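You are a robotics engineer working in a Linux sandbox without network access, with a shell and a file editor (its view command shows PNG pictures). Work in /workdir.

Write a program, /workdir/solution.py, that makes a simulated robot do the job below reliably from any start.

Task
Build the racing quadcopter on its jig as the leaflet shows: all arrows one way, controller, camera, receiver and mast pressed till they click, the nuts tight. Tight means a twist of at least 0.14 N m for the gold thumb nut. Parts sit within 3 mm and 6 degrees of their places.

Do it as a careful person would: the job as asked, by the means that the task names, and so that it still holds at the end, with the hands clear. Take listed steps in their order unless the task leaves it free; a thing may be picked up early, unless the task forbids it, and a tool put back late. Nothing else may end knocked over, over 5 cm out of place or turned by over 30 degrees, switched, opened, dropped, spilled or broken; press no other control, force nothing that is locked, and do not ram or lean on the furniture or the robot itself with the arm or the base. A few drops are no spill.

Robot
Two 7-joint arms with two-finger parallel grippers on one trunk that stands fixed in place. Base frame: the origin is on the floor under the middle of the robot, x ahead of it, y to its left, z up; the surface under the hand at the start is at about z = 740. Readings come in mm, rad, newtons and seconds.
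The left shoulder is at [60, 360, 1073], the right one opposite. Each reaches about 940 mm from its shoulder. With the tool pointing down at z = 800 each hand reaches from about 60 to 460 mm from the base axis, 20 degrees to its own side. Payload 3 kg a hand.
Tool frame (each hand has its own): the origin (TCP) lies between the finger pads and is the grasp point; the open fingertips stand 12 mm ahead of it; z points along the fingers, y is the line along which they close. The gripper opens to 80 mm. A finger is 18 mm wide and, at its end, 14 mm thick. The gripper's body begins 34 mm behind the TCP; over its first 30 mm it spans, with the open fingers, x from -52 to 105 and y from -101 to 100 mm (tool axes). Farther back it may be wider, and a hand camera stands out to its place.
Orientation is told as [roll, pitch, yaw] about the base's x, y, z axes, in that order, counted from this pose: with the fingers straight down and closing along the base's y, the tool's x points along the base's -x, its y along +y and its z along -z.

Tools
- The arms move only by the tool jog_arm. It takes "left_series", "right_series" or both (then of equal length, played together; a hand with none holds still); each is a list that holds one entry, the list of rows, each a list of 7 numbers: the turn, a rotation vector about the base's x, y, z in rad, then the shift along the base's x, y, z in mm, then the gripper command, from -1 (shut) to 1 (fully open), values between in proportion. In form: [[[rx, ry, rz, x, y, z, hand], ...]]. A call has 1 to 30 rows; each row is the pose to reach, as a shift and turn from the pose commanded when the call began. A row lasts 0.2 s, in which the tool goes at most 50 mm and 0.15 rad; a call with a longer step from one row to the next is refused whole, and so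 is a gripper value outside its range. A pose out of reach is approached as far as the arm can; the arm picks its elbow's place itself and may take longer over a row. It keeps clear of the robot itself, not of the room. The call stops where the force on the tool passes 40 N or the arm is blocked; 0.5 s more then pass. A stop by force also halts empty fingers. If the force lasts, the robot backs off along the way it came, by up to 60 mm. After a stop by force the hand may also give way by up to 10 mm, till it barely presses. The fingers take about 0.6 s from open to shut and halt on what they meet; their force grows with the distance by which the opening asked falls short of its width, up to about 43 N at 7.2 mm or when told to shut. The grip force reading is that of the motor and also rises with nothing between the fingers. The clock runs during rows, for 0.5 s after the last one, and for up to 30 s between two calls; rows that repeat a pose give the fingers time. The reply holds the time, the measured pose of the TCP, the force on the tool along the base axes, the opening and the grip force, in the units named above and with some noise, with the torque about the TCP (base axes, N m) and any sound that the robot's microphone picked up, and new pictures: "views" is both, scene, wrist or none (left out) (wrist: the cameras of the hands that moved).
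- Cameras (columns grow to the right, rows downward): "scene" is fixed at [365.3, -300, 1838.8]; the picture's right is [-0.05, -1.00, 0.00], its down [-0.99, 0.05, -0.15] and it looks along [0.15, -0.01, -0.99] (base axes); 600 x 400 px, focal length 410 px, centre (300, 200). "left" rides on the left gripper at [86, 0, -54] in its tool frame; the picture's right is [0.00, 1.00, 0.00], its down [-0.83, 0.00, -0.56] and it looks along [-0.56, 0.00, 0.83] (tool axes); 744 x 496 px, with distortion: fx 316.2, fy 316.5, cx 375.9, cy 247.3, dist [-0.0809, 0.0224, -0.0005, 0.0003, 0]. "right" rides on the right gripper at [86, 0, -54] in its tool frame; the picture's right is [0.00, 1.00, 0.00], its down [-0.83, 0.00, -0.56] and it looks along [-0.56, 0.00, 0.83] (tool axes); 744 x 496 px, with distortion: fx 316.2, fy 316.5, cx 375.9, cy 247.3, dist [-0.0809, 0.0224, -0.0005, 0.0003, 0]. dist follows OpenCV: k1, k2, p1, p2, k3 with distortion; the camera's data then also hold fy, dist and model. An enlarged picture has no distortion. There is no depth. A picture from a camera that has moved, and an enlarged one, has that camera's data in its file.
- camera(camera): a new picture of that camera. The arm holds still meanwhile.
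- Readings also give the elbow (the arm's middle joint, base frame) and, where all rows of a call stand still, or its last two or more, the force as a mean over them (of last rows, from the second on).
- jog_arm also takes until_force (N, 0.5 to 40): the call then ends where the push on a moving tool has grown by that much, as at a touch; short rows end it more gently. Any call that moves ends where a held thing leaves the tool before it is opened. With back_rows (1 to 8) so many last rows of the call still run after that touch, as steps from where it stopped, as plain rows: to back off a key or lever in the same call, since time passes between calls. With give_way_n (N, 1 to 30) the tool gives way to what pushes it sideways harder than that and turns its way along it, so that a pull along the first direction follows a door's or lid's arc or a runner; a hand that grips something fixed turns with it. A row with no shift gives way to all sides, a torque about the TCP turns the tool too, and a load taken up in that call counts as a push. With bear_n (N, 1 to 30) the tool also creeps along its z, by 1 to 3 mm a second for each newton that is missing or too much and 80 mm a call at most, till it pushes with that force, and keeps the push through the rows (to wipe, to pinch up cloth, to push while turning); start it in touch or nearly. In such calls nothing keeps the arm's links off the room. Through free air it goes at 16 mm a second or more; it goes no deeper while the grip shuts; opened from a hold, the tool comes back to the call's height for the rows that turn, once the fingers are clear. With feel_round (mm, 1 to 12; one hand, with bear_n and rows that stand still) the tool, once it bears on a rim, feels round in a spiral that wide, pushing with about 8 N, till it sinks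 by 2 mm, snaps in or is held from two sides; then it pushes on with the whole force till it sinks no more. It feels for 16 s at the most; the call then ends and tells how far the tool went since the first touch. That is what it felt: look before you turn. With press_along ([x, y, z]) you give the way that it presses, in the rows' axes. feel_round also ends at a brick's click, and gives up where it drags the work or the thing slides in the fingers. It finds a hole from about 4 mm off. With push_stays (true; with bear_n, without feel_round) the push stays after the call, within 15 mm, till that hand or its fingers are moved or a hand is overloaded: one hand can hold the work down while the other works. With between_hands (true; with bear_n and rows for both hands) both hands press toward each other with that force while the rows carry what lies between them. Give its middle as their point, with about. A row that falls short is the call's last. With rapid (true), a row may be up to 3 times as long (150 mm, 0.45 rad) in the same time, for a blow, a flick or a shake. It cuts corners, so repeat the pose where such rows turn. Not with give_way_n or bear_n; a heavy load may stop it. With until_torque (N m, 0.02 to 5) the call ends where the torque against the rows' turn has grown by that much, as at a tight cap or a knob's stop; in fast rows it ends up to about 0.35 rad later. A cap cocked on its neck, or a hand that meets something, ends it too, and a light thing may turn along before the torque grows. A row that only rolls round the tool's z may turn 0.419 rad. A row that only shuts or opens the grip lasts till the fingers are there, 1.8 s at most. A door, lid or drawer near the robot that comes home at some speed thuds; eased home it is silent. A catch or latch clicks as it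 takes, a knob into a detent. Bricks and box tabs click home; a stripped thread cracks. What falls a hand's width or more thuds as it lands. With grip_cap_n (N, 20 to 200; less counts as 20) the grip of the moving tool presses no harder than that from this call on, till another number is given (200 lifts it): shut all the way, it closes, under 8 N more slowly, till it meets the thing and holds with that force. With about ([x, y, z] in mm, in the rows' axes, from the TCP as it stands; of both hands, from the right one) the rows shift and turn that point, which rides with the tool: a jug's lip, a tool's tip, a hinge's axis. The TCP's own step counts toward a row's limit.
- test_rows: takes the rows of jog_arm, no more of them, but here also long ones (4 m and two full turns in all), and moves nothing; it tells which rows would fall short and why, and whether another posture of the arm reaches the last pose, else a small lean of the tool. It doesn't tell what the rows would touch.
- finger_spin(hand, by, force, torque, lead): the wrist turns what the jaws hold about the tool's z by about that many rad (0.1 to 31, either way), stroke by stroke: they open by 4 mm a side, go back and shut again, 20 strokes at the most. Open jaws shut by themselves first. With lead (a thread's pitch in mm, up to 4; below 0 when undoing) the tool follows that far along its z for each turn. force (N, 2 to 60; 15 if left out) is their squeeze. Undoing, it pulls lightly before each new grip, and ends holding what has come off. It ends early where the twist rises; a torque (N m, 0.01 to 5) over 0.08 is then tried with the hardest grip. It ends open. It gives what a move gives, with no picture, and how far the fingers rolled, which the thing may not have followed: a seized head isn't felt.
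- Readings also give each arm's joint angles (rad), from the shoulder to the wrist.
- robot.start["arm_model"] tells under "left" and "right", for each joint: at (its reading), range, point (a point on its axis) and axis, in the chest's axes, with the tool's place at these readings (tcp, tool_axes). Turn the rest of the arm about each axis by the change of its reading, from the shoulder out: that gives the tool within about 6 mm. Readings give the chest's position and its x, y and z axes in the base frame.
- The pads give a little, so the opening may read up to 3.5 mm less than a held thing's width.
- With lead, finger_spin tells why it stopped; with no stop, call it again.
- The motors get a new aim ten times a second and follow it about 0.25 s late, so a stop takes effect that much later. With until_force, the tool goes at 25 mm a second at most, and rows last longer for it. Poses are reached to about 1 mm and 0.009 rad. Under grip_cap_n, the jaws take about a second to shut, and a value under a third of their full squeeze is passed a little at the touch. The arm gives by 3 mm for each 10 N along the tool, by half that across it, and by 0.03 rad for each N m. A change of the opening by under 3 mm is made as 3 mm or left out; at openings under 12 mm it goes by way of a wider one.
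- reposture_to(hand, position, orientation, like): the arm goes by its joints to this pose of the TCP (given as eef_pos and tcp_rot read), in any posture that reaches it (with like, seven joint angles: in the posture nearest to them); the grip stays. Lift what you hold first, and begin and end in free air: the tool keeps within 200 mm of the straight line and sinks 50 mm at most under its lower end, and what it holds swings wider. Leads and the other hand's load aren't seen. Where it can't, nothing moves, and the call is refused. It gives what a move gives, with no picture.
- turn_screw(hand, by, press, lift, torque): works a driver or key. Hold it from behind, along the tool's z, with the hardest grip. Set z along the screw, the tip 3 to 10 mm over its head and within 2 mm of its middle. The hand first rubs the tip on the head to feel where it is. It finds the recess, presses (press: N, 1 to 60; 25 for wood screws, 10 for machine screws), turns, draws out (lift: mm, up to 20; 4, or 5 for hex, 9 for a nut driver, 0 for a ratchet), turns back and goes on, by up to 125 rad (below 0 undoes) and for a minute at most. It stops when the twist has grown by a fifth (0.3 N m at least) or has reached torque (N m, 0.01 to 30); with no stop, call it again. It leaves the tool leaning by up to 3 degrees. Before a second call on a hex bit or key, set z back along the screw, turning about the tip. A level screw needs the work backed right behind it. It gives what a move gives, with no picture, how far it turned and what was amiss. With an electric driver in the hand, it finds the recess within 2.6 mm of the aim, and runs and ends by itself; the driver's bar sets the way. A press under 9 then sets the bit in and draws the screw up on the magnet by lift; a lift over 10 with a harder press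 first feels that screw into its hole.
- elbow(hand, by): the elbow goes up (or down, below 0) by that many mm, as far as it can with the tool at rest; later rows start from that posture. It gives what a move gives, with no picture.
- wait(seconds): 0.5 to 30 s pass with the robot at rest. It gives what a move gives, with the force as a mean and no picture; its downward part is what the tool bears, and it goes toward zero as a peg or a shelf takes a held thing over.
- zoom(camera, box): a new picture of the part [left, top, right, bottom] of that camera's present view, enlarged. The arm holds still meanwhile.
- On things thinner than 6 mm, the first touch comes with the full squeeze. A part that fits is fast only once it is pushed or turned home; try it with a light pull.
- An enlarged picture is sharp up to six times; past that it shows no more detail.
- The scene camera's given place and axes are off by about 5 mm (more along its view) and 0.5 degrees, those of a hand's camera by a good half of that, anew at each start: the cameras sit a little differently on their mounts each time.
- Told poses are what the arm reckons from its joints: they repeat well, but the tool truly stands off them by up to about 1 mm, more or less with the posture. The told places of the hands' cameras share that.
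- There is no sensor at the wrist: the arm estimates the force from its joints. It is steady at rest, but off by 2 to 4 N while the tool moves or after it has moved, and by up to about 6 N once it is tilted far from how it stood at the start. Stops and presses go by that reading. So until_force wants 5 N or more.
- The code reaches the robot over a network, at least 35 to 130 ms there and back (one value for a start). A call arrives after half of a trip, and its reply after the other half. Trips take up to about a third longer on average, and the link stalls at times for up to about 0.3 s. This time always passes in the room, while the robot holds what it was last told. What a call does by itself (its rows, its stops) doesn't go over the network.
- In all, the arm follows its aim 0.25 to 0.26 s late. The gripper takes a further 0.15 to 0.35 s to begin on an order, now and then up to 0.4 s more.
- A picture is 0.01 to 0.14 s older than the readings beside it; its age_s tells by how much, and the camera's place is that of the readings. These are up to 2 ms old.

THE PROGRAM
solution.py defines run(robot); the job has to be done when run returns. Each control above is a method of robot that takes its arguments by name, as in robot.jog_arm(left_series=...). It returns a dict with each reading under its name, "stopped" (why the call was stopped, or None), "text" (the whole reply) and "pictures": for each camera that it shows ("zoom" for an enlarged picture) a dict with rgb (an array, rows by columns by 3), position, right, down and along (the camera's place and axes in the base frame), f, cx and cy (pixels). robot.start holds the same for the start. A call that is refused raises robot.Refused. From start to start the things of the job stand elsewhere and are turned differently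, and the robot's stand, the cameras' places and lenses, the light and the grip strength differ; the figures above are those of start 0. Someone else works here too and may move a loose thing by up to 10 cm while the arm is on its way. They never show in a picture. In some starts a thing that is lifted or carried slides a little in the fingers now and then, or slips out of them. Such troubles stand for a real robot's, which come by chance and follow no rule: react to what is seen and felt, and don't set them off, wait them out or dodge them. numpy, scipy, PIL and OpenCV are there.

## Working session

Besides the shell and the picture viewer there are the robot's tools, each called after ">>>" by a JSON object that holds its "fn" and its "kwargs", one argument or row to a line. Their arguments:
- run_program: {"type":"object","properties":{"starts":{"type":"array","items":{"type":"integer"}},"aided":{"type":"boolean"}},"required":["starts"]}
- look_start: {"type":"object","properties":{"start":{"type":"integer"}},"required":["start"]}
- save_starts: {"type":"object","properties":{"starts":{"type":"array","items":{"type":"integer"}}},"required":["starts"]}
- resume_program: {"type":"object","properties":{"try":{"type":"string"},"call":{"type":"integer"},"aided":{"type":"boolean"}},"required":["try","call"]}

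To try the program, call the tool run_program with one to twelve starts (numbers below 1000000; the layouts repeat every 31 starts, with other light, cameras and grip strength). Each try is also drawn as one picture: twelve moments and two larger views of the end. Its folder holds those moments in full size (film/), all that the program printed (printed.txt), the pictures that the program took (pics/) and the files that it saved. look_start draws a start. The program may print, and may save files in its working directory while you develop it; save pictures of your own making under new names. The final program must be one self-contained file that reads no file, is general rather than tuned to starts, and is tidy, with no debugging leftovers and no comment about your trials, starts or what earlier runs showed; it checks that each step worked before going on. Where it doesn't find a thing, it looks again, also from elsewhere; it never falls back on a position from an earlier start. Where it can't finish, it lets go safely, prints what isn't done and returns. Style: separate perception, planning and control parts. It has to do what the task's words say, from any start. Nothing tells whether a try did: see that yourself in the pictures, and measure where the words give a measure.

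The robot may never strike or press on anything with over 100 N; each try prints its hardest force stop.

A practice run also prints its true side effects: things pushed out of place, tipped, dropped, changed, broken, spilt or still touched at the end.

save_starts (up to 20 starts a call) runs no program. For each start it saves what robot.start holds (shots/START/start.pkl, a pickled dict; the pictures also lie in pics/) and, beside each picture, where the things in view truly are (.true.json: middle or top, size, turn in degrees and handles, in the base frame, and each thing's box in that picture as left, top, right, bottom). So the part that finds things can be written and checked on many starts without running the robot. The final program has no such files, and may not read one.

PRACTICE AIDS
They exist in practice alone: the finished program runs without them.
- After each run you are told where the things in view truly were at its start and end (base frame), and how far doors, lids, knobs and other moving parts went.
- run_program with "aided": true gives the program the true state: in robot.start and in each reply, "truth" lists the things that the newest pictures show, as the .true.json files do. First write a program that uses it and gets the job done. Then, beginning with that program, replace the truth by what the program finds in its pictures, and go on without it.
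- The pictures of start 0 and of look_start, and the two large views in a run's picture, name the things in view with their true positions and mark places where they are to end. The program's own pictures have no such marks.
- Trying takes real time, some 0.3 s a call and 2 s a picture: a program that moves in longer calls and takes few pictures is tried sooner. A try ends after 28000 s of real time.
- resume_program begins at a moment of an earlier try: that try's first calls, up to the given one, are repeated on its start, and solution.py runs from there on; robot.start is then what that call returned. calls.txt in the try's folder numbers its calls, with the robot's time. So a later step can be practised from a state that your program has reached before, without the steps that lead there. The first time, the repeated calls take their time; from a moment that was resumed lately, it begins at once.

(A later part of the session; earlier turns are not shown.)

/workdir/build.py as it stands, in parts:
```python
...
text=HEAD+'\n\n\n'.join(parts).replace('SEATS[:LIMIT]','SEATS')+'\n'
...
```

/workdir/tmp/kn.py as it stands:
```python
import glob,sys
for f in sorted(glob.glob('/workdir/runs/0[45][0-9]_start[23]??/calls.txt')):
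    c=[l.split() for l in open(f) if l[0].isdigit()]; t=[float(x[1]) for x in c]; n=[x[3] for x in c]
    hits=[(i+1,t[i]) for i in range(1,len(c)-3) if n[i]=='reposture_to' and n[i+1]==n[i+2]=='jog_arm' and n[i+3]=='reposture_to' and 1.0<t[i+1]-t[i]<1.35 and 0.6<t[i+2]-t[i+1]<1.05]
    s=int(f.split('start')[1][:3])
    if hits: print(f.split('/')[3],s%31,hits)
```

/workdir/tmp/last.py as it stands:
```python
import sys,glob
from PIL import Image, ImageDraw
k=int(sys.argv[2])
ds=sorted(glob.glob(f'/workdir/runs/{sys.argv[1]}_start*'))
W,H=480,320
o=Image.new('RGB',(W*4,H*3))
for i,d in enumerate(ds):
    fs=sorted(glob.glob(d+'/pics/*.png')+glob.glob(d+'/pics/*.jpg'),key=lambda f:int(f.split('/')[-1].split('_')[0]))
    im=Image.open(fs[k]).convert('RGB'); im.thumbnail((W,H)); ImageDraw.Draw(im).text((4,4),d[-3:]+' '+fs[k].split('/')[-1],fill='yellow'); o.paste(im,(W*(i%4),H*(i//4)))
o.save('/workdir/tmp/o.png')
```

>>> {"fn": "run_program", "kwargs": {
  "starts": [337,368,338,339,340,312,316,319,321,325],
  "aided": false
}}

```text
start 337: the program ran to its end; ended at 1710 s after 875 calls; force stops 0; side effects: none; picture: runs/054_start337/film.png
truly, at the start (base frame, mm): bottom plate middle [624.0, 41.0, 779.0], turned -171.0 degrees; orange motor arm middle [426.0, -328.0, 757.0], turned -41.0 degrees; orange motor arm middle [449.0, -440.0, 757.0], turned 13.0 degrees; white motor arm middle [604.0, -442.0, 757.0], turned -174.0 degrees; white motor arm middle [737.0, -432.0, 757.0], turned -110.0 degrees; grey deck plate middle [488.0, -147.0, 755.0], turned 26.0 degrees; blue power board middle [868.0, -535.0, 744.0], turned 33.0 degrees; purple standoff middle [788.0, 202.0, 755.0], turned 3.0 degrees; purple standoff middle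 [499.0, -43.0, 755.0], turned 145.0 degrees; purple standoff middle [642.0, 234.0, 755.0], turned -163.0 degrees; purple standoff middle [839.0, 193.0, 755.0], turned 112.0 degrees; top plate middle [471.0, 80.0, 746.0], turned 93.0 degrees; red flight controller middle [579.0, -346.0, 745.0], turned 169.0 degrees; yellow nose camera middle [466.0, -543.0, 749.0], turned -122.0 degrees; green tail receiver middle [587.0, -502.0, 748.0], turned 123.0 degrees; white compass mast middle [856.0, 81.0, 762.0], turned -79.0 degrees
truly, at the end (base frame, mm): bottom plate middle [650.0, -172.0, 784.0], turned -90.0 degrees; orange motor arm middle [704.0, -241.0, 778.0], turned -45.0 degrees; orange motor arm middle [598.0, -243.0, 778.0], turned -133.0 degrees; white motor arm middle [596.0, -98.0, 778.0], turned 135.0 degrees; white motor arm middle [704.0, -98.0, 778.0], turned 45.0 degrees; grey deck plate middle [651.0, -172.0, 777.0], turned -90.0 degrees; blue power board middle [651.0, -165.0, 774.0], turned -89.0 degrees; purple standoff middle [629.0, -210.0, 784.0], turned -72.0 degrees; purple standoff middle [629.0, -130.0, 784.0], turned 98.0 degrees; purple standoff middle [672.0, -130.0, 784.0], turned 158.0 degrees; top plate middle [651.0, -172.0, 805.0], turned -90.0 degrees; red flight controller middle [651.0, -170.0, 784.0], turned -89.0 degrees; yellow nose camera middle [651.0, -235.0, 781.0], turned -90.0 degrees; green tail receiver middle [650.0, -102.0, 777.0], turned -90.0 degrees; white compass mast middle [651.0, -170.0, 824.0], turned -85.0 degrees; gold thumb nut middle [672.0, -210.0, 808.0], turned 59.0 degrees

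start 368: the program ran to its end; ended at 1760 s after 878 calls; force stops 1, the hardest at 40 N; side effects: none; picture: runs/054_start368/film.png
truly, at the start (base frame, mm): bottom plate middle [624.0, 41.0, 779.0], turned -171.0 degrees; orange motor arm middle [426.0, -328.0, 757.0], turned -41.0 degrees; orange motor arm middle [449.0, -440.0, 757.0], turned 13.0 degrees; white motor arm middle [604.0, -442.0, 757.0], turned -174.0 degrees; white motor arm middle [737.0, -432.0, 757.0], turned -110.0 degrees; grey deck plate middle [488.0, -147.0, 755.0], turned 26.0 degrees; blue power board middle [868.0, -535.0, 744.0], turned 33.0 degrees; purple standoff middle [788.0, 202.0, 755.0], turned 3.0 degrees; purple standoff middle [499.0, -43.0, 755.0], turned 145.0 degrees; purple standoff middle [642.0, 234.0, 755.0], turned -163.0 degrees; purple standoff middle [839.0, 193.0, 755.0], turned 112.0 degrees; top plate middle [471.0, 80.0, 746.0], turned 93.0 degrees; red flight controller middle [579.0, -346.0, 745.0], turned 169.0 degrees; yellow nose camera middle [466.0, -543.0, 749.0], turned -122.0 degrees; green tail receiver middle [587.0, -502.0, 748.0], turned 123.0 degrees; white compass mast middle [856.0, 81.0, 762.0], turned -79.0 degrees
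truly, at the end (base frame, mm): bottom plate middle [650.0, -172.0, 784.0], turned -90.0 degrees; orange motor arm middle [705.0, -241.0, 778.0], turned -44.0 degrees; orange motor arm middle [597.0, -243.0, 778.0], turned -134.0 degrees; white motor arm middle [597.0, -97.0, 778.0], turned 134.0 degrees; white motor arm middle [704.0, -98.0, 778.0], turned 45.0 degrees; grey deck plate middle [650.0, -173.0, 777.0], turned -90.0 degrees; blue power board middle [650.0, -166.0, 774.0], turned -89.0 degrees; purple standoff middle [628.0, -210.0, 784.0], turned -77.0 degrees; purple standoff middle [628.0, -130.0, 784.0], turned 118.0 degrees; purple standoff middle [672.0, -129.0, 784.0], turned 160.0 degrees; top plate middle [650.0, -172.0, 805.0], turned -90.0 degrees; red flight controller middle [650.0, -170.0, 784.0], turned -90.0 degrees; yellow nose camera middle [651.0, -236.0, 781.0], turned -89.0 degrees; green tail receiver middle [650.0, -103.0, 777.0], turned -90.0 degrees; white compass mast middle [650.0, -170.0, 824.0], turned -79.0 degrees; gold thumb nut middle [672.0, -210.0, 808.0], turned 53.0 degrees

start 338: the program ran to its end; ended at 1668 s after 855 calls; force stops 0; side effects: none; picture: runs/054_start338/film.png
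truly, at the start (base frame, mm): bottom plate middle [745.0, 118.0, 781.0], turned -90.0 degrees; orange motor arm middle [645.0, -350.0, 757.0], turned -90.0 degrees; orange motor arm middle [474.0, -167.0, 757.0], turned -32.0 degrees; white motor arm middle [589.0, -374.0, 757.0], turned -94.0 degrees; white motor arm middle [733.0, -345.0, 757.0], turned -90.0 degrees; grey deck plate middle [504.0, 239.0, 761.0], turned -144.0 degrees; blue power board middle [845.0, -473.0, 744.0], turned 167.0 degrees; purple standoff middle [469.0, -97.0, 755.0], turned 5.0 degrees; purple standoff middle [404.0, 57.0, 755.0], turned -35.0 degrees; purple standoff middle [716.0, -103.0, 761.0], turned -101.0 degrees; purple standoff middle [778.0, -82.0, 755.0], turned -100.0 degrees; top plate middle [650.0, 118.0, 761.0], turned -90.0 degrees; red flight controller middle [396.0, -275.0, 745.0], turned -24.0 degrees; yellow nose camera middle [392.0, -476.0, 749.0], turned -161.0 degrees; green tail receiver middle [486.0, -398.0, 748.0], turned -145.0 degrees; white compass mast middle [847.0, 221.0, 762.0], turned -177.0 degrees
truly, at the end (base frame, mm): bottom plate middle [650.0, -123.0, 784.0], turned -90.0 degrees; orange motor arm middle [704.0, -192.0, 778.0], turned -45.0 degrees; orange motor arm middle [597.0, -193.0, 778.0], turned -133.0 degrees; white motor arm middle [596.0, -48.0, 778.0], turned 135.0 degrees; white motor arm middle [704.0, -48.0, 778.0], turned 45.0 degrees; grey deck plate middle [650.0, -123.0, 777.0], turned -90.0 degrees; blue power board middle [650.0, -116.0, 774.0], turned -90.0 degrees; purple standoff middle [628.0, -160.0, 784.0], turned 38.0 degrees; purple standoff middle [628.0, -80.0, 784.0], turned -96.0 degrees; purple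 standoff middle [672.0, -80.0, 784.0], turned -161.0 degrees; purple standoff middle [672.0, -160.0, 784.0], turned -41.0 degrees; top plate middle [650.0, -122.0, 805.0], turned -90.0 degrees; red flight controller middle [650.0, -120.0, 784.0], turned -90.0 degrees; green tail receiver middle [650.0, -53.0, 777.0], turned -89.0 degrees; white compass mast middle [650.0, -120.0, 824.0], turned -170.0 degrees; gold thumb nut middle [672.0, -160.0, 808.0], turned 145.0 degrees

start 339: the program ran to its end; ended at 1668 s after 830 calls; force stops 0; side effects: none; picture: runs/054_start339/film.png
truly, at the start (base frame, mm): bottom plate middle [688.0, 160.0, 776.0], turned 164.0 degrees; orange motor arm middle [429.0, -143.0, 757.0], turned 17.0 degrees; orange motor arm middle [405.0, -241.0, 757.0], turned 24.0 degrees; white motor arm middle [630.0, -386.0, 757.0], turned -91.0 degrees; white motor arm middle [750.0, -340.0, 757.0], turned -91.0 degrees; grey deck plate middle [462.0, 29.0, 751.0], turned -57.0 degrees; blue power board middle [713.0, -475.0, 744.0], turned -16.0 degrees; purple standoff middle [888.0, 138.0, 755.0], turned 174.0 degrees; purple standoff middle [462.0, -82.0, 755.0], turned -58.0 degrees; purple standoff middle [847.0, 133.0, 755.0], turned -29.0 degrees; purple standoff middle [690.0, -88.0, 761.0], turned -144.0 degrees; top plate middle [343.0, 239.0, 749.0], turned 5.0 degrees; red flight controller middle [504.0, -339.0, 745.0], turned 146.0 degrees; yellow nose camera middle [543.0, -276.0, 749.0], turned 26.0 degrees; green tail receiver middle [649.0, -281.0, 748.0], turned -144.0 degrees; white compass mast middle [692.0, 242.0, 762.0], turned -104.0 degrees
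truly, at the end (base frame, mm): bottom plate middle [650.0, -122.0, 784.0], turned -90.0 degrees; orange motor arm middle [598.0, -193.0, 778.0], turned -133.0 degrees; orange motor arm middle [704.0, -192.0, 778.0], turned -45.0 degrees; white motor arm middle [596.0, -48.0, 778.0], turned 135.0 degrees; white motor arm middle [704.0, -48.0, 778.0], turned 45.0 degrees; grey deck plate middle [650.0, -123.0, 777.0], turned -90.0 degrees; blue power board middle [650.0, -116.0, 774.0], turned -90.0 degrees; purple standoff middle [628.0, -80.0, 784.0], turned 48.0 degrees; purple standoff middle [672.0, -80.0, 784.0], turned 19.0 degrees; purple standoff middle [628.0, -160.0, 784.0], turned -109.0 degrees; top plate middle [650.0, -123.0, 805.0], turned -90.0 degrees; red flight controller middle [650.0, -120.0, 784.0], turned -89.0 degrees; green tail receiver middle [650.0, -53.0, 777.0], turned -90.0 degrees; white compass mast middle [650.0, -120.0, 824.0], turned -103.0 degrees; gold thumb nut middle [672.0, -160.0, 808.0], turned -18.0 degrees; gold thumb nut middle [628.0, -160.0, 808.0], turned 149.0 degrees

start 340: the program ran to its end; ended at 1684 s after 861 calls; force stops 0; side effects: none; picture: runs/054_start340/film.png
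truly, at the start (base frame, mm): bottom plate middle [671.0, 251.0, 775.0], turned -1.0 degrees; orange motor arm middle [652.0, -341.0, 757.0], turned -86.0 degrees; orange motor arm middle [444.0, -275.0, 757.0], turned 95.0 degrees; white motor arm middle [544.0, -322.0, 757.0], turned -65.0 degrees; white motor arm middle [722.0, -330.0, 757.0], turned -85.0 degrees; grey deck plate middle [451.0, -80.0, 751.0], turned 127.0 degrees; blue power board middle [655.0, -460.0, 744.0], turned 20.0 degrees; purple standoff middle [822.0, 154.0, 755.0], turned 109.0 degrees; purple standoff middle [908.0, 144.0, 755.0], turned -2.0 degrees; purple standoff middle [596.0, -24.0, 761.0], turned 144.0 degrees; purple standoff middle [459.0, 36.0, 755.0], turned -176.0 degrees; top plate middle [614.0, 111.0, 758.0], turned -172.0 degrees; red flight controller middle [556.0, -440.0, 745.0], turned 64.0 degrees; yellow nose camera middle [366.0, -354.0, 749.0], turned 48.0 degrees; green tail receiver middle [449.0, -469.0, 748.0], turned -28.0 degrees; white compass mast middle [799.0, 210.0, 762.0], turned 63.0 degrees
truly, at the end (base frame, mm): bottom plate middle [650.0, -123.0, 784.0], turned -90.0 degrees; orange motor arm middle [704.0, -192.0, 778.0], turned -45.0 degrees; orange motor arm middle [596.0, -192.0, 778.0], turned -135.0 degrees; white motor arm middle [596.0, -48.0, 778.0], turned 135.0 degrees; white motor arm middle [704.0, -48.0, 778.0], turned 45.0 degrees; grey deck plate middle [650.0, -122.0, 777.0], turned -90.0 degrees; blue power board middle [650.0, -115.0, 774.0], turned -89.0 degrees; purple standoff middle [672.0, -80.0, 784.0], turned 158.0 degrees; purple standoff middle [628.0, -160.0, 784.0], turned 35.0 degrees; purple standoff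 middle [628.0, -80.0, 784.0], turned 81.0 degrees; purple standoff middle [672.0, -160.0, 784.0], turned -23.0 degrees; top plate middle [650.0, -123.0, 805.0], turned -90.0 degrees; red flight controller middle [650.0, -120.0, 784.0], turned -90.0 degrees; green tail receiver middle [650.0, -53.0, 777.0], turned -90.0 degrees; white compass mast middle [650.0, -120.0, 824.0], turned 66.0 degrees; gold thumb nut middle [628.0, -80.0, 808.0], turned -109.0 degrees

start 312: the program ran to its end; ended at 1716 s after 867 calls; force stops 0; side effects: none; picture: runs/054_start312/film.png
truly, at the start (base frame, mm): bottom plate middle [745.0, 18.0, 781.0], turned -90.0 degrees; orange motor arm middle [426.0, -169.0, 757.0], turned -72.0 degrees; orange motor arm middle [496.0, -457.0, 757.0], turned 94.0 degrees; white motor arm middle [555.0, -448.0, 757.0], turned -91.0 degrees; white motor arm middle [745.0, -483.0, 757.0], turned -87.0 degrees; grey deck plate middle [516.0, 82.0, 759.0], turned -180.0 degrees; blue power board middle [916.0, -490.0, 744.0], turned -67.0 degrees; purple standoff middle [747.0, 143.0, 755.0], turned 77.0 degrees; purple standoff middle [351.0, -177.0, 755.0], turned 100.0 degrees; purple standoff middle [489.0, -33.0, 755.0], turned -43.0 degrees; purple standoff middle [676.0, -82.0, 755.0], turned 86.0 degrees; top plate middle [650.0, 18.0, 761.0], turned -90.0 degrees; red flight controller middle [637.0, -459.0, 745.0], turned 106.0 degrees; yellow nose camera middle [673.0, -564.0, 749.0], turned 10.0 degrees; green tail receiver middle [351.0, -344.0, 748.0], turned 111.0 degrees; white compass mast middle [848.0, 129.0, 762.0], turned -22.0 degrees
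truly, at the end (base frame, mm): bottom plate middle [650.0, -222.0, 784.0], turned -90.0 degrees; orange motor arm middle [703.0, -292.0, 778.0], turned -45.0 degrees; orange motor arm middle [597.0, -292.0, 778.0], turned -134.0 degrees; white motor arm middle [704.0, -149.0, 778.0], turned 44.0 degrees; white motor arm middle [596.0, -147.0, 778.0], turned 134.0 degrees; grey deck plate middle [650.0, -222.0, 777.0], turned -90.0 degrees; blue power board middle [650.0, -215.0, 774.0], turned -90.0 degrees; purple standoff middle [629.0, -180.0, 784.0], turned 15.0 degrees; purple standoff middle [628.0, -260.0, 784.0], turned -4.0 degrees; top plate middle [650.0, -223.0, 805.0], turned -90.0 degrees; red flight controller middle [650.0, -220.0, 784.0], turned -90.0 degrees; yellow nose camera middle [650.0, -285.0, 781.0], turned -90.0 degrees; green tail receiver middle [650.0, -153.0, 777.0], turned -90.0 degrees; white compass mast middle [650.0, -220.0, 824.0], turned -12.0 degrees; gold thumb nut middle [628.0, -260.0, 808.0], turned -115.0 degrees; gold thumb nut middle [628.0, -180.0, 808.0], turned 122.0 degrees

start 316: the program ran to its end; ended at 1816 s after 940 calls; force stops 1, the hardest at 40 N; side effects: none; picture: runs/054_start316/film.png
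truly, at the start (base frame, mm): bottom plate middle [735.0, 103.0, 781.0], turned -94.0 degrees; orange motor arm middle [646.0, -367.0, 757.0], turned -81.0 degrees; orange motor arm middle [436.0, -324.0, 757.0], turned -63.0 degrees; white motor arm middle [516.0, -333.0, 757.0], turned -89.0 degrees; white motor arm middle [707.0, -339.0, 757.0], turned -91.0 degrees; grey deck plate middle [518.0, -128.0, 756.0], turned -134.0 degrees; blue power board middle [903.0, -404.0, 744.0], turned 159.0 degrees; purple standoff middle [678.0, -94.0, 761.0], turned 27.0 degrees; purple standoff middle [804.0, 180.0, 755.0], turned -161.0 degrees; purple standoff middle [872.0, 182.0, 755.0], turned -15.0 degrees; purple standoff middle [405.0, 81.0, 755.0], turned 112.0 degrees; top plate middle [609.0, 115.0, 761.0], turned 50.0 degrees; red flight controller middle [548.0, -484.0, 745.0], turned -12.0 degrees; yellow nose camera middle [758.0, -326.0, 749.0], turned -162.0 degrees; green tail receiver middle [675.0, -505.0, 748.0], turned 20.0 degrees; white compass mast middle [823.0, 271.0, 762.0], turned -22.0 degrees
truly, at the end (base frame, mm): bottom plate middle [650.0, -122.0, 784.0], turned -90.0 degrees; orange motor arm middle [704.0, -192.0, 778.0], turned -45.0 degrees; orange motor arm middle [596.0, -192.0, 778.0], turned -135.0 degrees; white motor arm middle [596.0, -47.0, 778.0], turned 135.0 degrees; white motor arm middle [704.0, -48.0, 778.0], turned 45.0 degrees; grey deck plate middle [650.0, -122.0, 777.0], turned -90.0 degrees; blue power board middle [650.0, -115.0, 774.0], turned -90.0 degrees; purple standoff middle [672.0, -159.0, 784.0], turned 28.0 degrees; purple standoff middle [672.0, -79.0, 784.0], turned -125.0 degrees; purple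 standoff middle [628.0, -80.0, 784.0], turned -72.0 degrees; purple standoff middle [628.0, -160.0, 784.0], turned 148.0 degrees; top plate middle [650.0, -123.0, 805.0], turned -90.0 degrees; red flight controller middle [650.0, -120.0, 784.0], turned -90.0 degrees; green tail receiver middle [650.0, -52.0, 777.0], turned -90.0 degrees; white compass mast middle [650.0, -120.0, 824.0], turned -24.0 degrees; gold thumb nut middle [672.0, -160.0, 808.0], turned 66.0 degrees

start 319: the program ran to its end; ended at 1757 s after 912 calls; force stops 0; side effects: none; picture: runs/054_start319/film.png
truly, at the start (base frame, mm): bottom plate middle [759.0, -4.0, 781.0], turned -93.0 degrees; orange motor arm middle [642.0, -433.0, 757.0], turned 87.0 degrees; orange motor arm middle [425.0, -447.0, 757.0], turned 158.0 degrees; white motor arm middle [560.0, -459.0, 757.0], turned -87.0 degrees; white motor arm middle [696.0, -453.0, 757.0], turned -91.0 degrees; grey deck plate middle [525.0, 45.0, 766.0], turned 172.0 degrees; blue power board middle [754.0, -388.0, 744.0], turned 91.0 degrees; purple standoff middle [468.0, -17.0, 755.0], turned 90.0 degrees; purple standoff middle [600.0, 177.0, 755.0], turned 148.0 degrees; purple standoff middle [772.0, -121.0, 746.0], turned -89.0 degrees; purple standoff middle [393.0, -107.0, 755.0], turned -35.0 degrees; top plate middle [667.0, -22.0, 761.0], turned 86.0 degrees; red flight controller middle [720.0, -573.0, 745.0], turned -68.0 degrees; yellow nose camera middle [937.0, -480.0, 749.0], turned -55.0 degrees; green tail receiver middle [526.0, -570.0, 748.0], turned -39.0 degrees; white compass mast middle [430.0, 173.0, 762.0], turned -121.0 degrees
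truly, at the end (base frame, mm): bottom plate middle [650.0, -222.0, 784.0], turned -90.0 degrees; orange motor arm middle [597.0, -292.0, 778.0], turned -134.0 degrees; orange motor arm middle [704.0, -292.0, 778.0], turned -45.0 degrees; white motor arm middle [596.0, -148.0, 778.0], turned 135.0 degrees; white motor arm middle [704.0, -148.0, 778.0], turned 45.0 degrees; grey deck plate middle [650.0, -222.0, 777.0], turned -90.0 degrees; blue power board middle [651.0, -215.0, 774.0], turned -90.0 degrees; purple standoff middle [673.0, -180.0, 784.0], turned 66.0 degrees; purple standoff middle [629.0, -180.0, 784.0], turned 171.0 degrees; purple standoff middle [672.0, -260.0, 784.0], turned -113.0 degrees; purple standoff middle [628.0, -260.0, 784.0], turned 172.0 degrees; top plate middle [650.0, -223.0, 805.0], turned -90.0 degrees; red flight controller middle [651.0, -220.0, 784.0], turned -90.0 degrees; yellow nose camera middle [650.0, -285.0, 781.0], turned -90.0 degrees; green tail receiver middle [650.0, -153.0, 777.0], turned -91.0 degrees; white compass mast middle [650.0, -220.0, 824.0], turned -122.0 degrees

start 321: the program ran to its end; ended at 1838 s after 973 calls; force stops 1, the hardest at 40 N; side effects: none; picture: runs/054_start321/film.png
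truly, at the start (base frame, mm): bottom plate middle [736.0, 104.0, 776.0], turned 149.0 degrees; orange motor arm middle [641.0, -455.0, 757.0], turned -90.0 degrees; orange motor arm middle [505.0, -461.0, 757.0], turned 86.0 degrees; white motor arm middle [566.0, -477.0, 757.0], turned -96.0 degrees; white motor arm middle [702.0, -482.0, 757.0], turned -100.0 degrees; grey deck plate middle [457.0, -164.0, 751.0], turned 49.0 degrees; blue power board middle [934.0, -501.0, 744.0], turned -161.0 degrees; purple standoff middle [588.0, -176.0, 761.0], turned 81.0 degrees; purple standoff middle [380.0, 172.0, 755.0], turned 61.0 degrees; purple standoff middle [431.0, 59.0, 755.0], turned -149.0 degrees; purple standoff middle [802.0, 191.0, 755.0], turned 105.0 degrees; top plate middle [508.0, 53.0, 756.0], turned 91.0 degrees; red flight controller middle [870.0, -581.0, 745.0], turned 120.0 degrees; yellow nose camera middle [482.0, -298.0, 749.0], turned 130.0 degrees; green tail receiver middle [366.0, -302.0, 748.0], turned 30.0 degrees; white compass mast middle [865.0, 66.0, 762.0], turned 1.0 degrees
truly, at the end (base frame, mm): bottom plate middle [650.0, -223.0, 784.0], turned -90.0 degrees; orange motor arm middle [705.0, -292.0, 778.0], turned -45.0 degrees; orange motor arm middle [597.0, -292.0, 778.0], turned -134.0 degrees; white motor arm middle [596.0, -148.0, 778.0], turned 135.0 degrees; white motor arm middle [704.0, -148.0, 778.0], turned 45.0 degrees; grey deck plate middle [650.0, -222.0, 777.0], turned -90.0 degrees; blue power board middle [651.0, -216.0, 774.0], turned -90.0 degrees; purple standoff middle [628.0, -180.0, 784.0], turned -18.0 degrees; purple standoff middle [628.0, -260.0, 784.0], turned -125.0 degrees; top plate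 middle [650.0, -222.0, 805.0], turned -90.0 degrees; red flight controller middle [651.0, -220.0, 784.0], turned -90.0 degrees; yellow nose camera middle [651.0, -285.0, 781.0], turned -90.0 degrees; green tail receiver middle [650.0, -153.0, 777.0], turned -90.0 degrees; white compass mast middle [650.0, -220.0, 824.0], turned 7.0 degrees; gold thumb nut middle [628.0, -260.0, 808.0], turned 132.0 degrees; gold thumb nut middle [672.0, -180.0, 808.0], turned 22.0 degrees

start 325: the program ran to its end; ended at 1889 s after 971 calls; force stops 0; side effects: none; picture: runs/054_start325/film.png
truly, at the start (base frame, mm): bottom plate middle [745.0, 118.0, 781.0], turned -90.0 degrees; orange motor arm middle [458.0, -200.0, 757.0], turned 134.0 degrees; orange motor arm middle [505.0, -342.0, 757.0], turned -59.0 degrees; white motor arm middle [585.0, -350.0, 757.0], turned -90.0 degrees; white motor arm middle [692.0, -350.0, 757.0], turned -92.0 degrees; grey deck plate middle [510.0, 66.0, 761.0], turned 103.0 degrees; blue power board middle [756.0, -450.0, 744.0], turned 101.0 degrees; purple standoff middle [738.0, 243.0, 755.0], turned -144.0 degrees; purple standoff middle [582.0, 27.0, 755.0], turned -102.0 degrees; purple standoff middle [512.0, -94.0, 755.0], turned 89.0 degrees; purple standoff middle [790.0, -25.0, 755.0], turned 138.0 degrees; top plate middle [860.0, 186.0, 746.0], turned 73.0 degrees; red flight controller middle [644.0, -479.0, 745.0], turned -103.0 degrees; yellow nose camera middle [406.0, -458.0, 749.0], turned 70.0 degrees; green tail receiver middle [722.0, -508.0, 748.0], turned 3.0 degrees; white compass mast middle [746.0, 289.0, 762.0], turned -91.0 degrees
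truly, at the end (base frame, mm): bottom plate middle [650.0, -123.0, 784.0], turned -90.0 degrees; orange motor arm middle [703.0, -192.0, 778.0], turned -46.0 degrees; orange motor arm middle [597.0, -192.0, 778.0], turned -134.0 degrees; white motor arm middle [596.0, -48.0, 778.0], turned 135.0 degrees; white motor arm middle [704.0, -48.0, 778.0], turned 45.0 degrees; grey deck plate middle [650.0, -122.0, 777.0], turned -90.0 degrees; blue power board middle [650.0, -115.0, 774.0], turned -90.0 degrees; purple standoff middle [629.0, -80.0, 784.0], turned -172.0 degrees; purple standoff middle [628.0, -160.0, 784.0], turned -61.0 degrees; purple standoff middle [672.0, -80.0, 784.0], turned -173.0 degrees; top plate middle [651.0, -123.0, 805.0], turned -90.0 degrees; red flight controller middle [650.0, -120.0, 784.0], turned -90.0 degrees; green tail receiver middle [651.0, -53.0, 777.0], turned -90.0 degrees; white compass mast middle [651.0, -120.0, 824.0], turned -96.0 degrees; gold thumb nut middle [628.0, -80.0, 808.0], turned -28.0 degrees; gold thumb nut middle [672.0, -160.0, 808.0], turned -41.0 degrees
```

```bash
cd /workdir && cmp solution.py bak/solution_054.py && for d in runs/054_start*; do echo "${d##*start}: printed=[$(cat $d/printed.txt)] spins=$(grep -c finger_spin $d/calls.txt) wide: $(ls $d/pics | grep png | grep -v zoom | sort -n | tail -n +12 | sed 's/.png//;s/_left/l/;s/_right/r/' | tr '\n' ' ')"; done; python3 tmp/kn.py; python3 tmp/last.py 054 -1; cat > tmp/pre3.py <<'EOF'
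import glob
from PIL import Image, ImageDraw
import numpy as np
W,H=384,256
ds=sorted(glob.glob('/workdir/runs/054_start*')); o=Image.new('RGB',(W*5,H*4))
for i,d in enumerate(ds):
    fs=sorted(glob.glob(d+'/pics/*zoom.png'),key=lambda f:int(f.split('/')[-1].split('_')[0])); st=[];cam=[]
    for f in fs[len(fs)//2:]:
        a=np.array(Image.open(f).convert('RGB').resize((240,160))).astype(float); r,g,b=a[...,0],a[...,1],a[...,2]
        red=((r>2*g)&(r>2*b)&(r>30)&(g<1.4*b)); pur=((b>1.5*g)&(r>1.15*g)&(b>20)); 
        if red.mean()>0.004 and pur.mean()>0.002 and red[:,:8].sum()+red[:,-8:].sum()==0 and (a.max(2)<45).mean()<0.3: st.append(f)
        if red[20:70,150:].mean()>0.03 and pur[:60,105:135].mean()>0.2 and red[:,:110].mean()<0.01: cam.append(f)
    for k,f in enumerate((st[-2:][:1],cam[-1:])):
        if f:
            im=Image.open(f[0]).convert('RGB'); im.thumbnail((W,H)); ImageDraw.Draw(im).text((4,4),d[-3:]+' '+f[0].split('/')[-1],fill='yellow'); o.paste(im,(W*(i%5),H*(2*(i//5)+k)))
o.save('/workdir/tmp/o2.png')
EOF
python3 tmp/pre3.py
```

```text
312: printed=[] spins=12 wide: 149r 153r 193r 196r 200r 688l 691l 694l 
316: printed=[] spins=12 wide: 062r 071r 074r 077r 122r 126r 129r 177r 181r 221r 224r 227r 
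319: printed=[] spins=12 wide: 038r 041r 045r 048r 054l 057l 061l 090r 094r 121r 125r 164r 168r 171r 209r 212r 215r 248r 252r 407r 410r 431r 434r 437r 484r 487r 
321: printed=[] spins=12 wide: 093r 136r 140r 143r 180r 183r 187r 737r 740r 744r 873l 917l 928l 
325: printed=[] spins=12 wide: 062r 125r 128r 131r 
337: printed=[] spins=12 wide: 295r 298r 301r 
338: printed=[] spins=12 wide: 063r 066r 070r 112r 116r 119r 274r 277r 280r 414r 417r 421r 
339: printed=[] spins=12 wide: 090r 094r 097r 137r 140r 143r 323r 327r 330r 
340: printed=[] spins=12 wide: 062r 065r 069r 112r 115r 118r 149l 153l 156l 163l 166l 169l 478r 481r 484r 737r 740r 
368: printed=[] spins=12 wide: 
040_start275 27 [(815, 1469.3), (827, 1482.3)]
053_start306 27 [(873, 1548.0), (885, 1561.0), (907, 1583.4)]
054_start321 11 [(808, 1323.8)]
```

View /workdir/tmp/o.png

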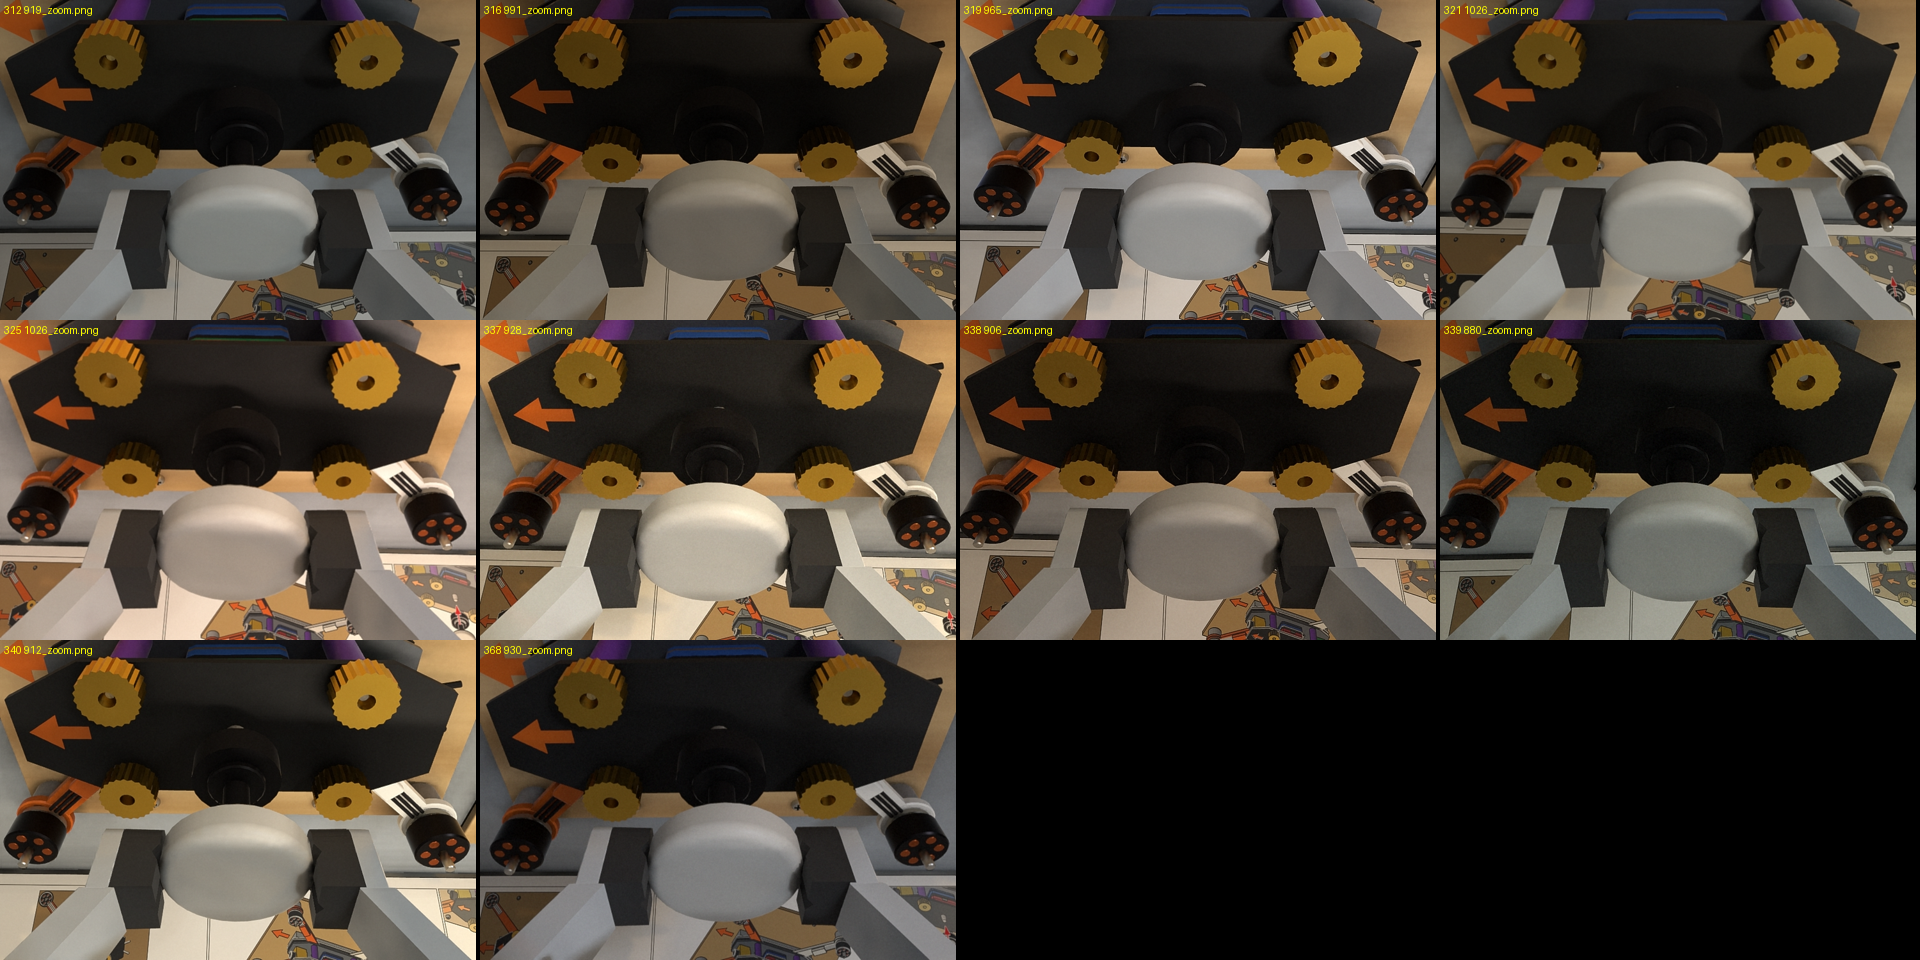

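View /workdir/tmp/o2.png

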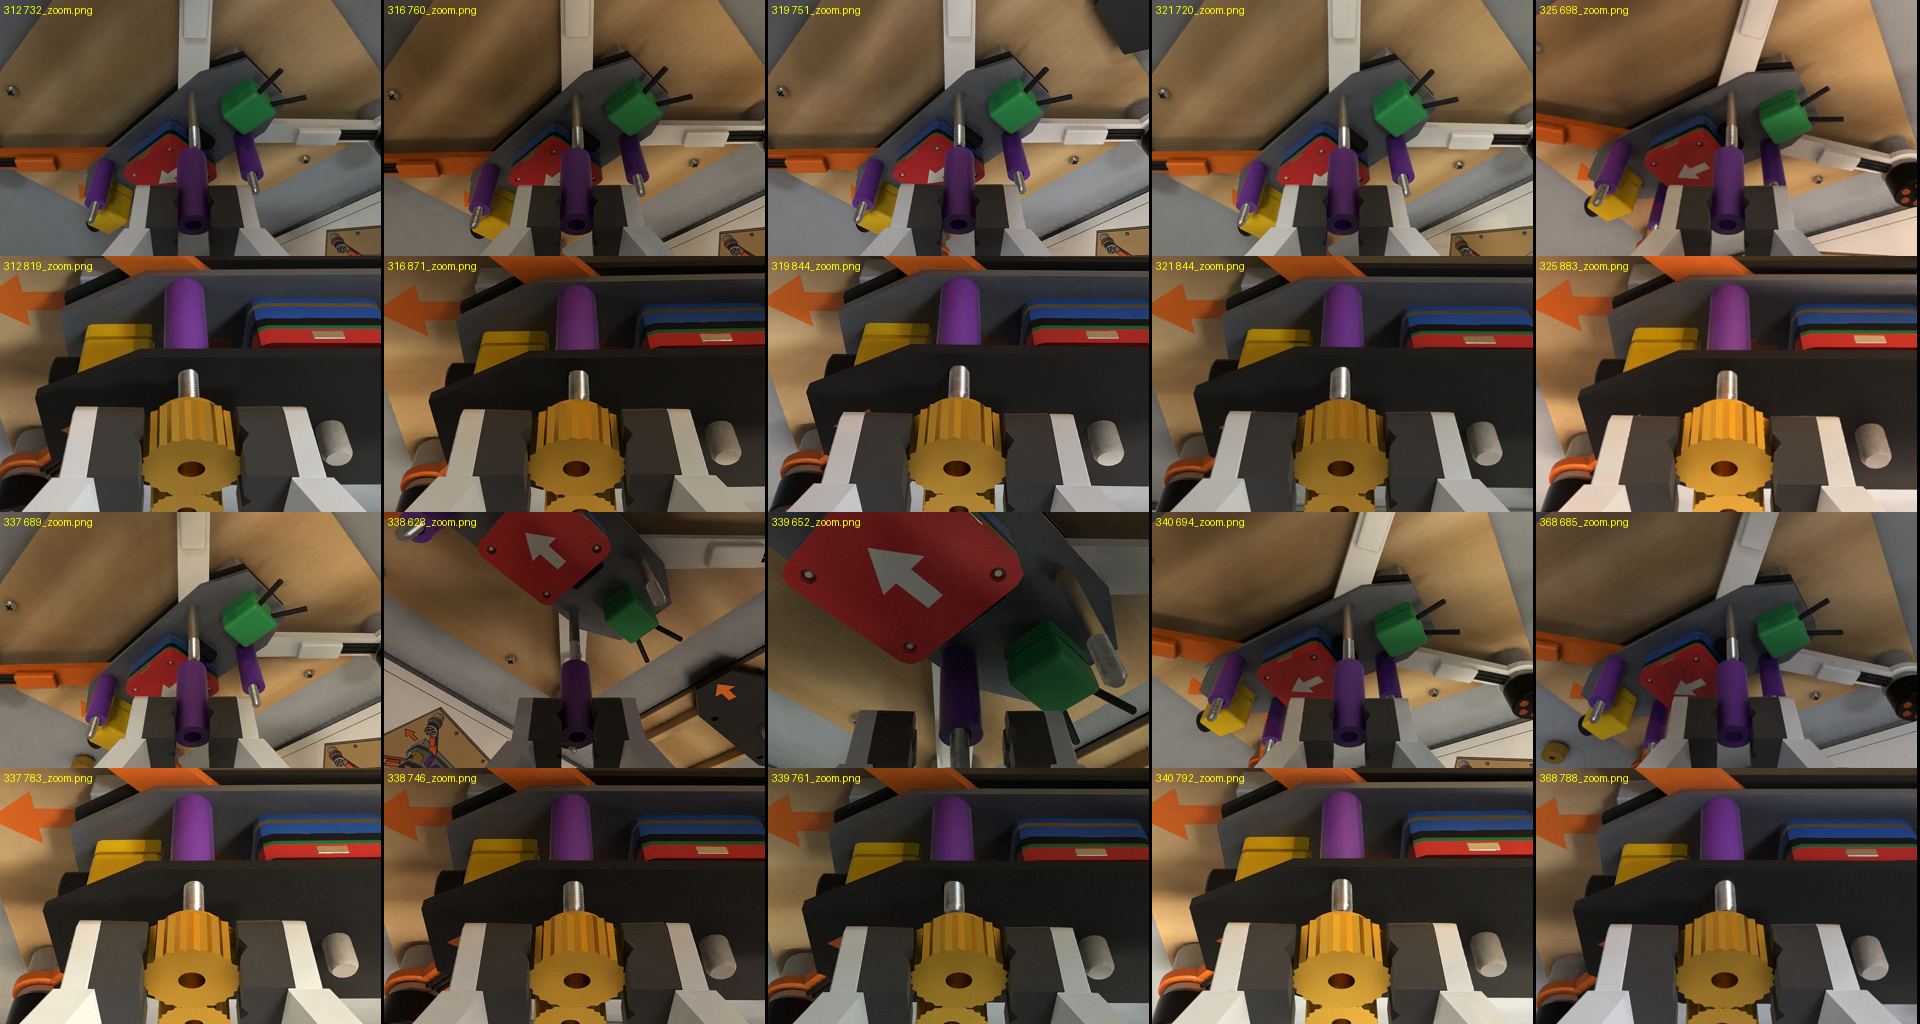

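```bash
cd /workdir && cat > tmp/ev.py <<'EOF'
import glob,sys,cv2,numpy as np
def near(s,n,k):
    fs=sorted(glob.glob(f'/workdir/runs/054_start{s}/pics/*.png'),key=lambda f:int(f.split('/')[-1].split('_')[0]))
    i=[j for j,f in enumerate(fs) if int(f.split('/')[-1].split('_')[0])==n][0]
    return fs[i-k:i+1]
rows=[]
for s,n in [a.split(':') for a in sys.argv[1:]]:
    ims=[]
    for f in near(s,int(n),3):
        im=cv2.resize(cv2.imread(f),(450,300)); cv2.putText(im,s+' '+f.split('/')[-1],(5,20),0,0.6,(0,255,255),2); ims.append(im)
    rows.append(np.hstack(ims))
cv2.imwrite('/workdir/tmp/o.png',np.vstack(rows))
EOF
python3 tmp/ev.py 312:688 321:737 321:917 340:737 && cp tmp/o.png tmp/o2.png; python3 tmp/ev.py 321:873 319:407 319:484 340:478; sed -n 1,1p runs/054_start321/calls.txt >/dev/null; grep -n "open(\|import os\|truth\|start[0-9]" solution.py | head
```

```text
(no output)
```

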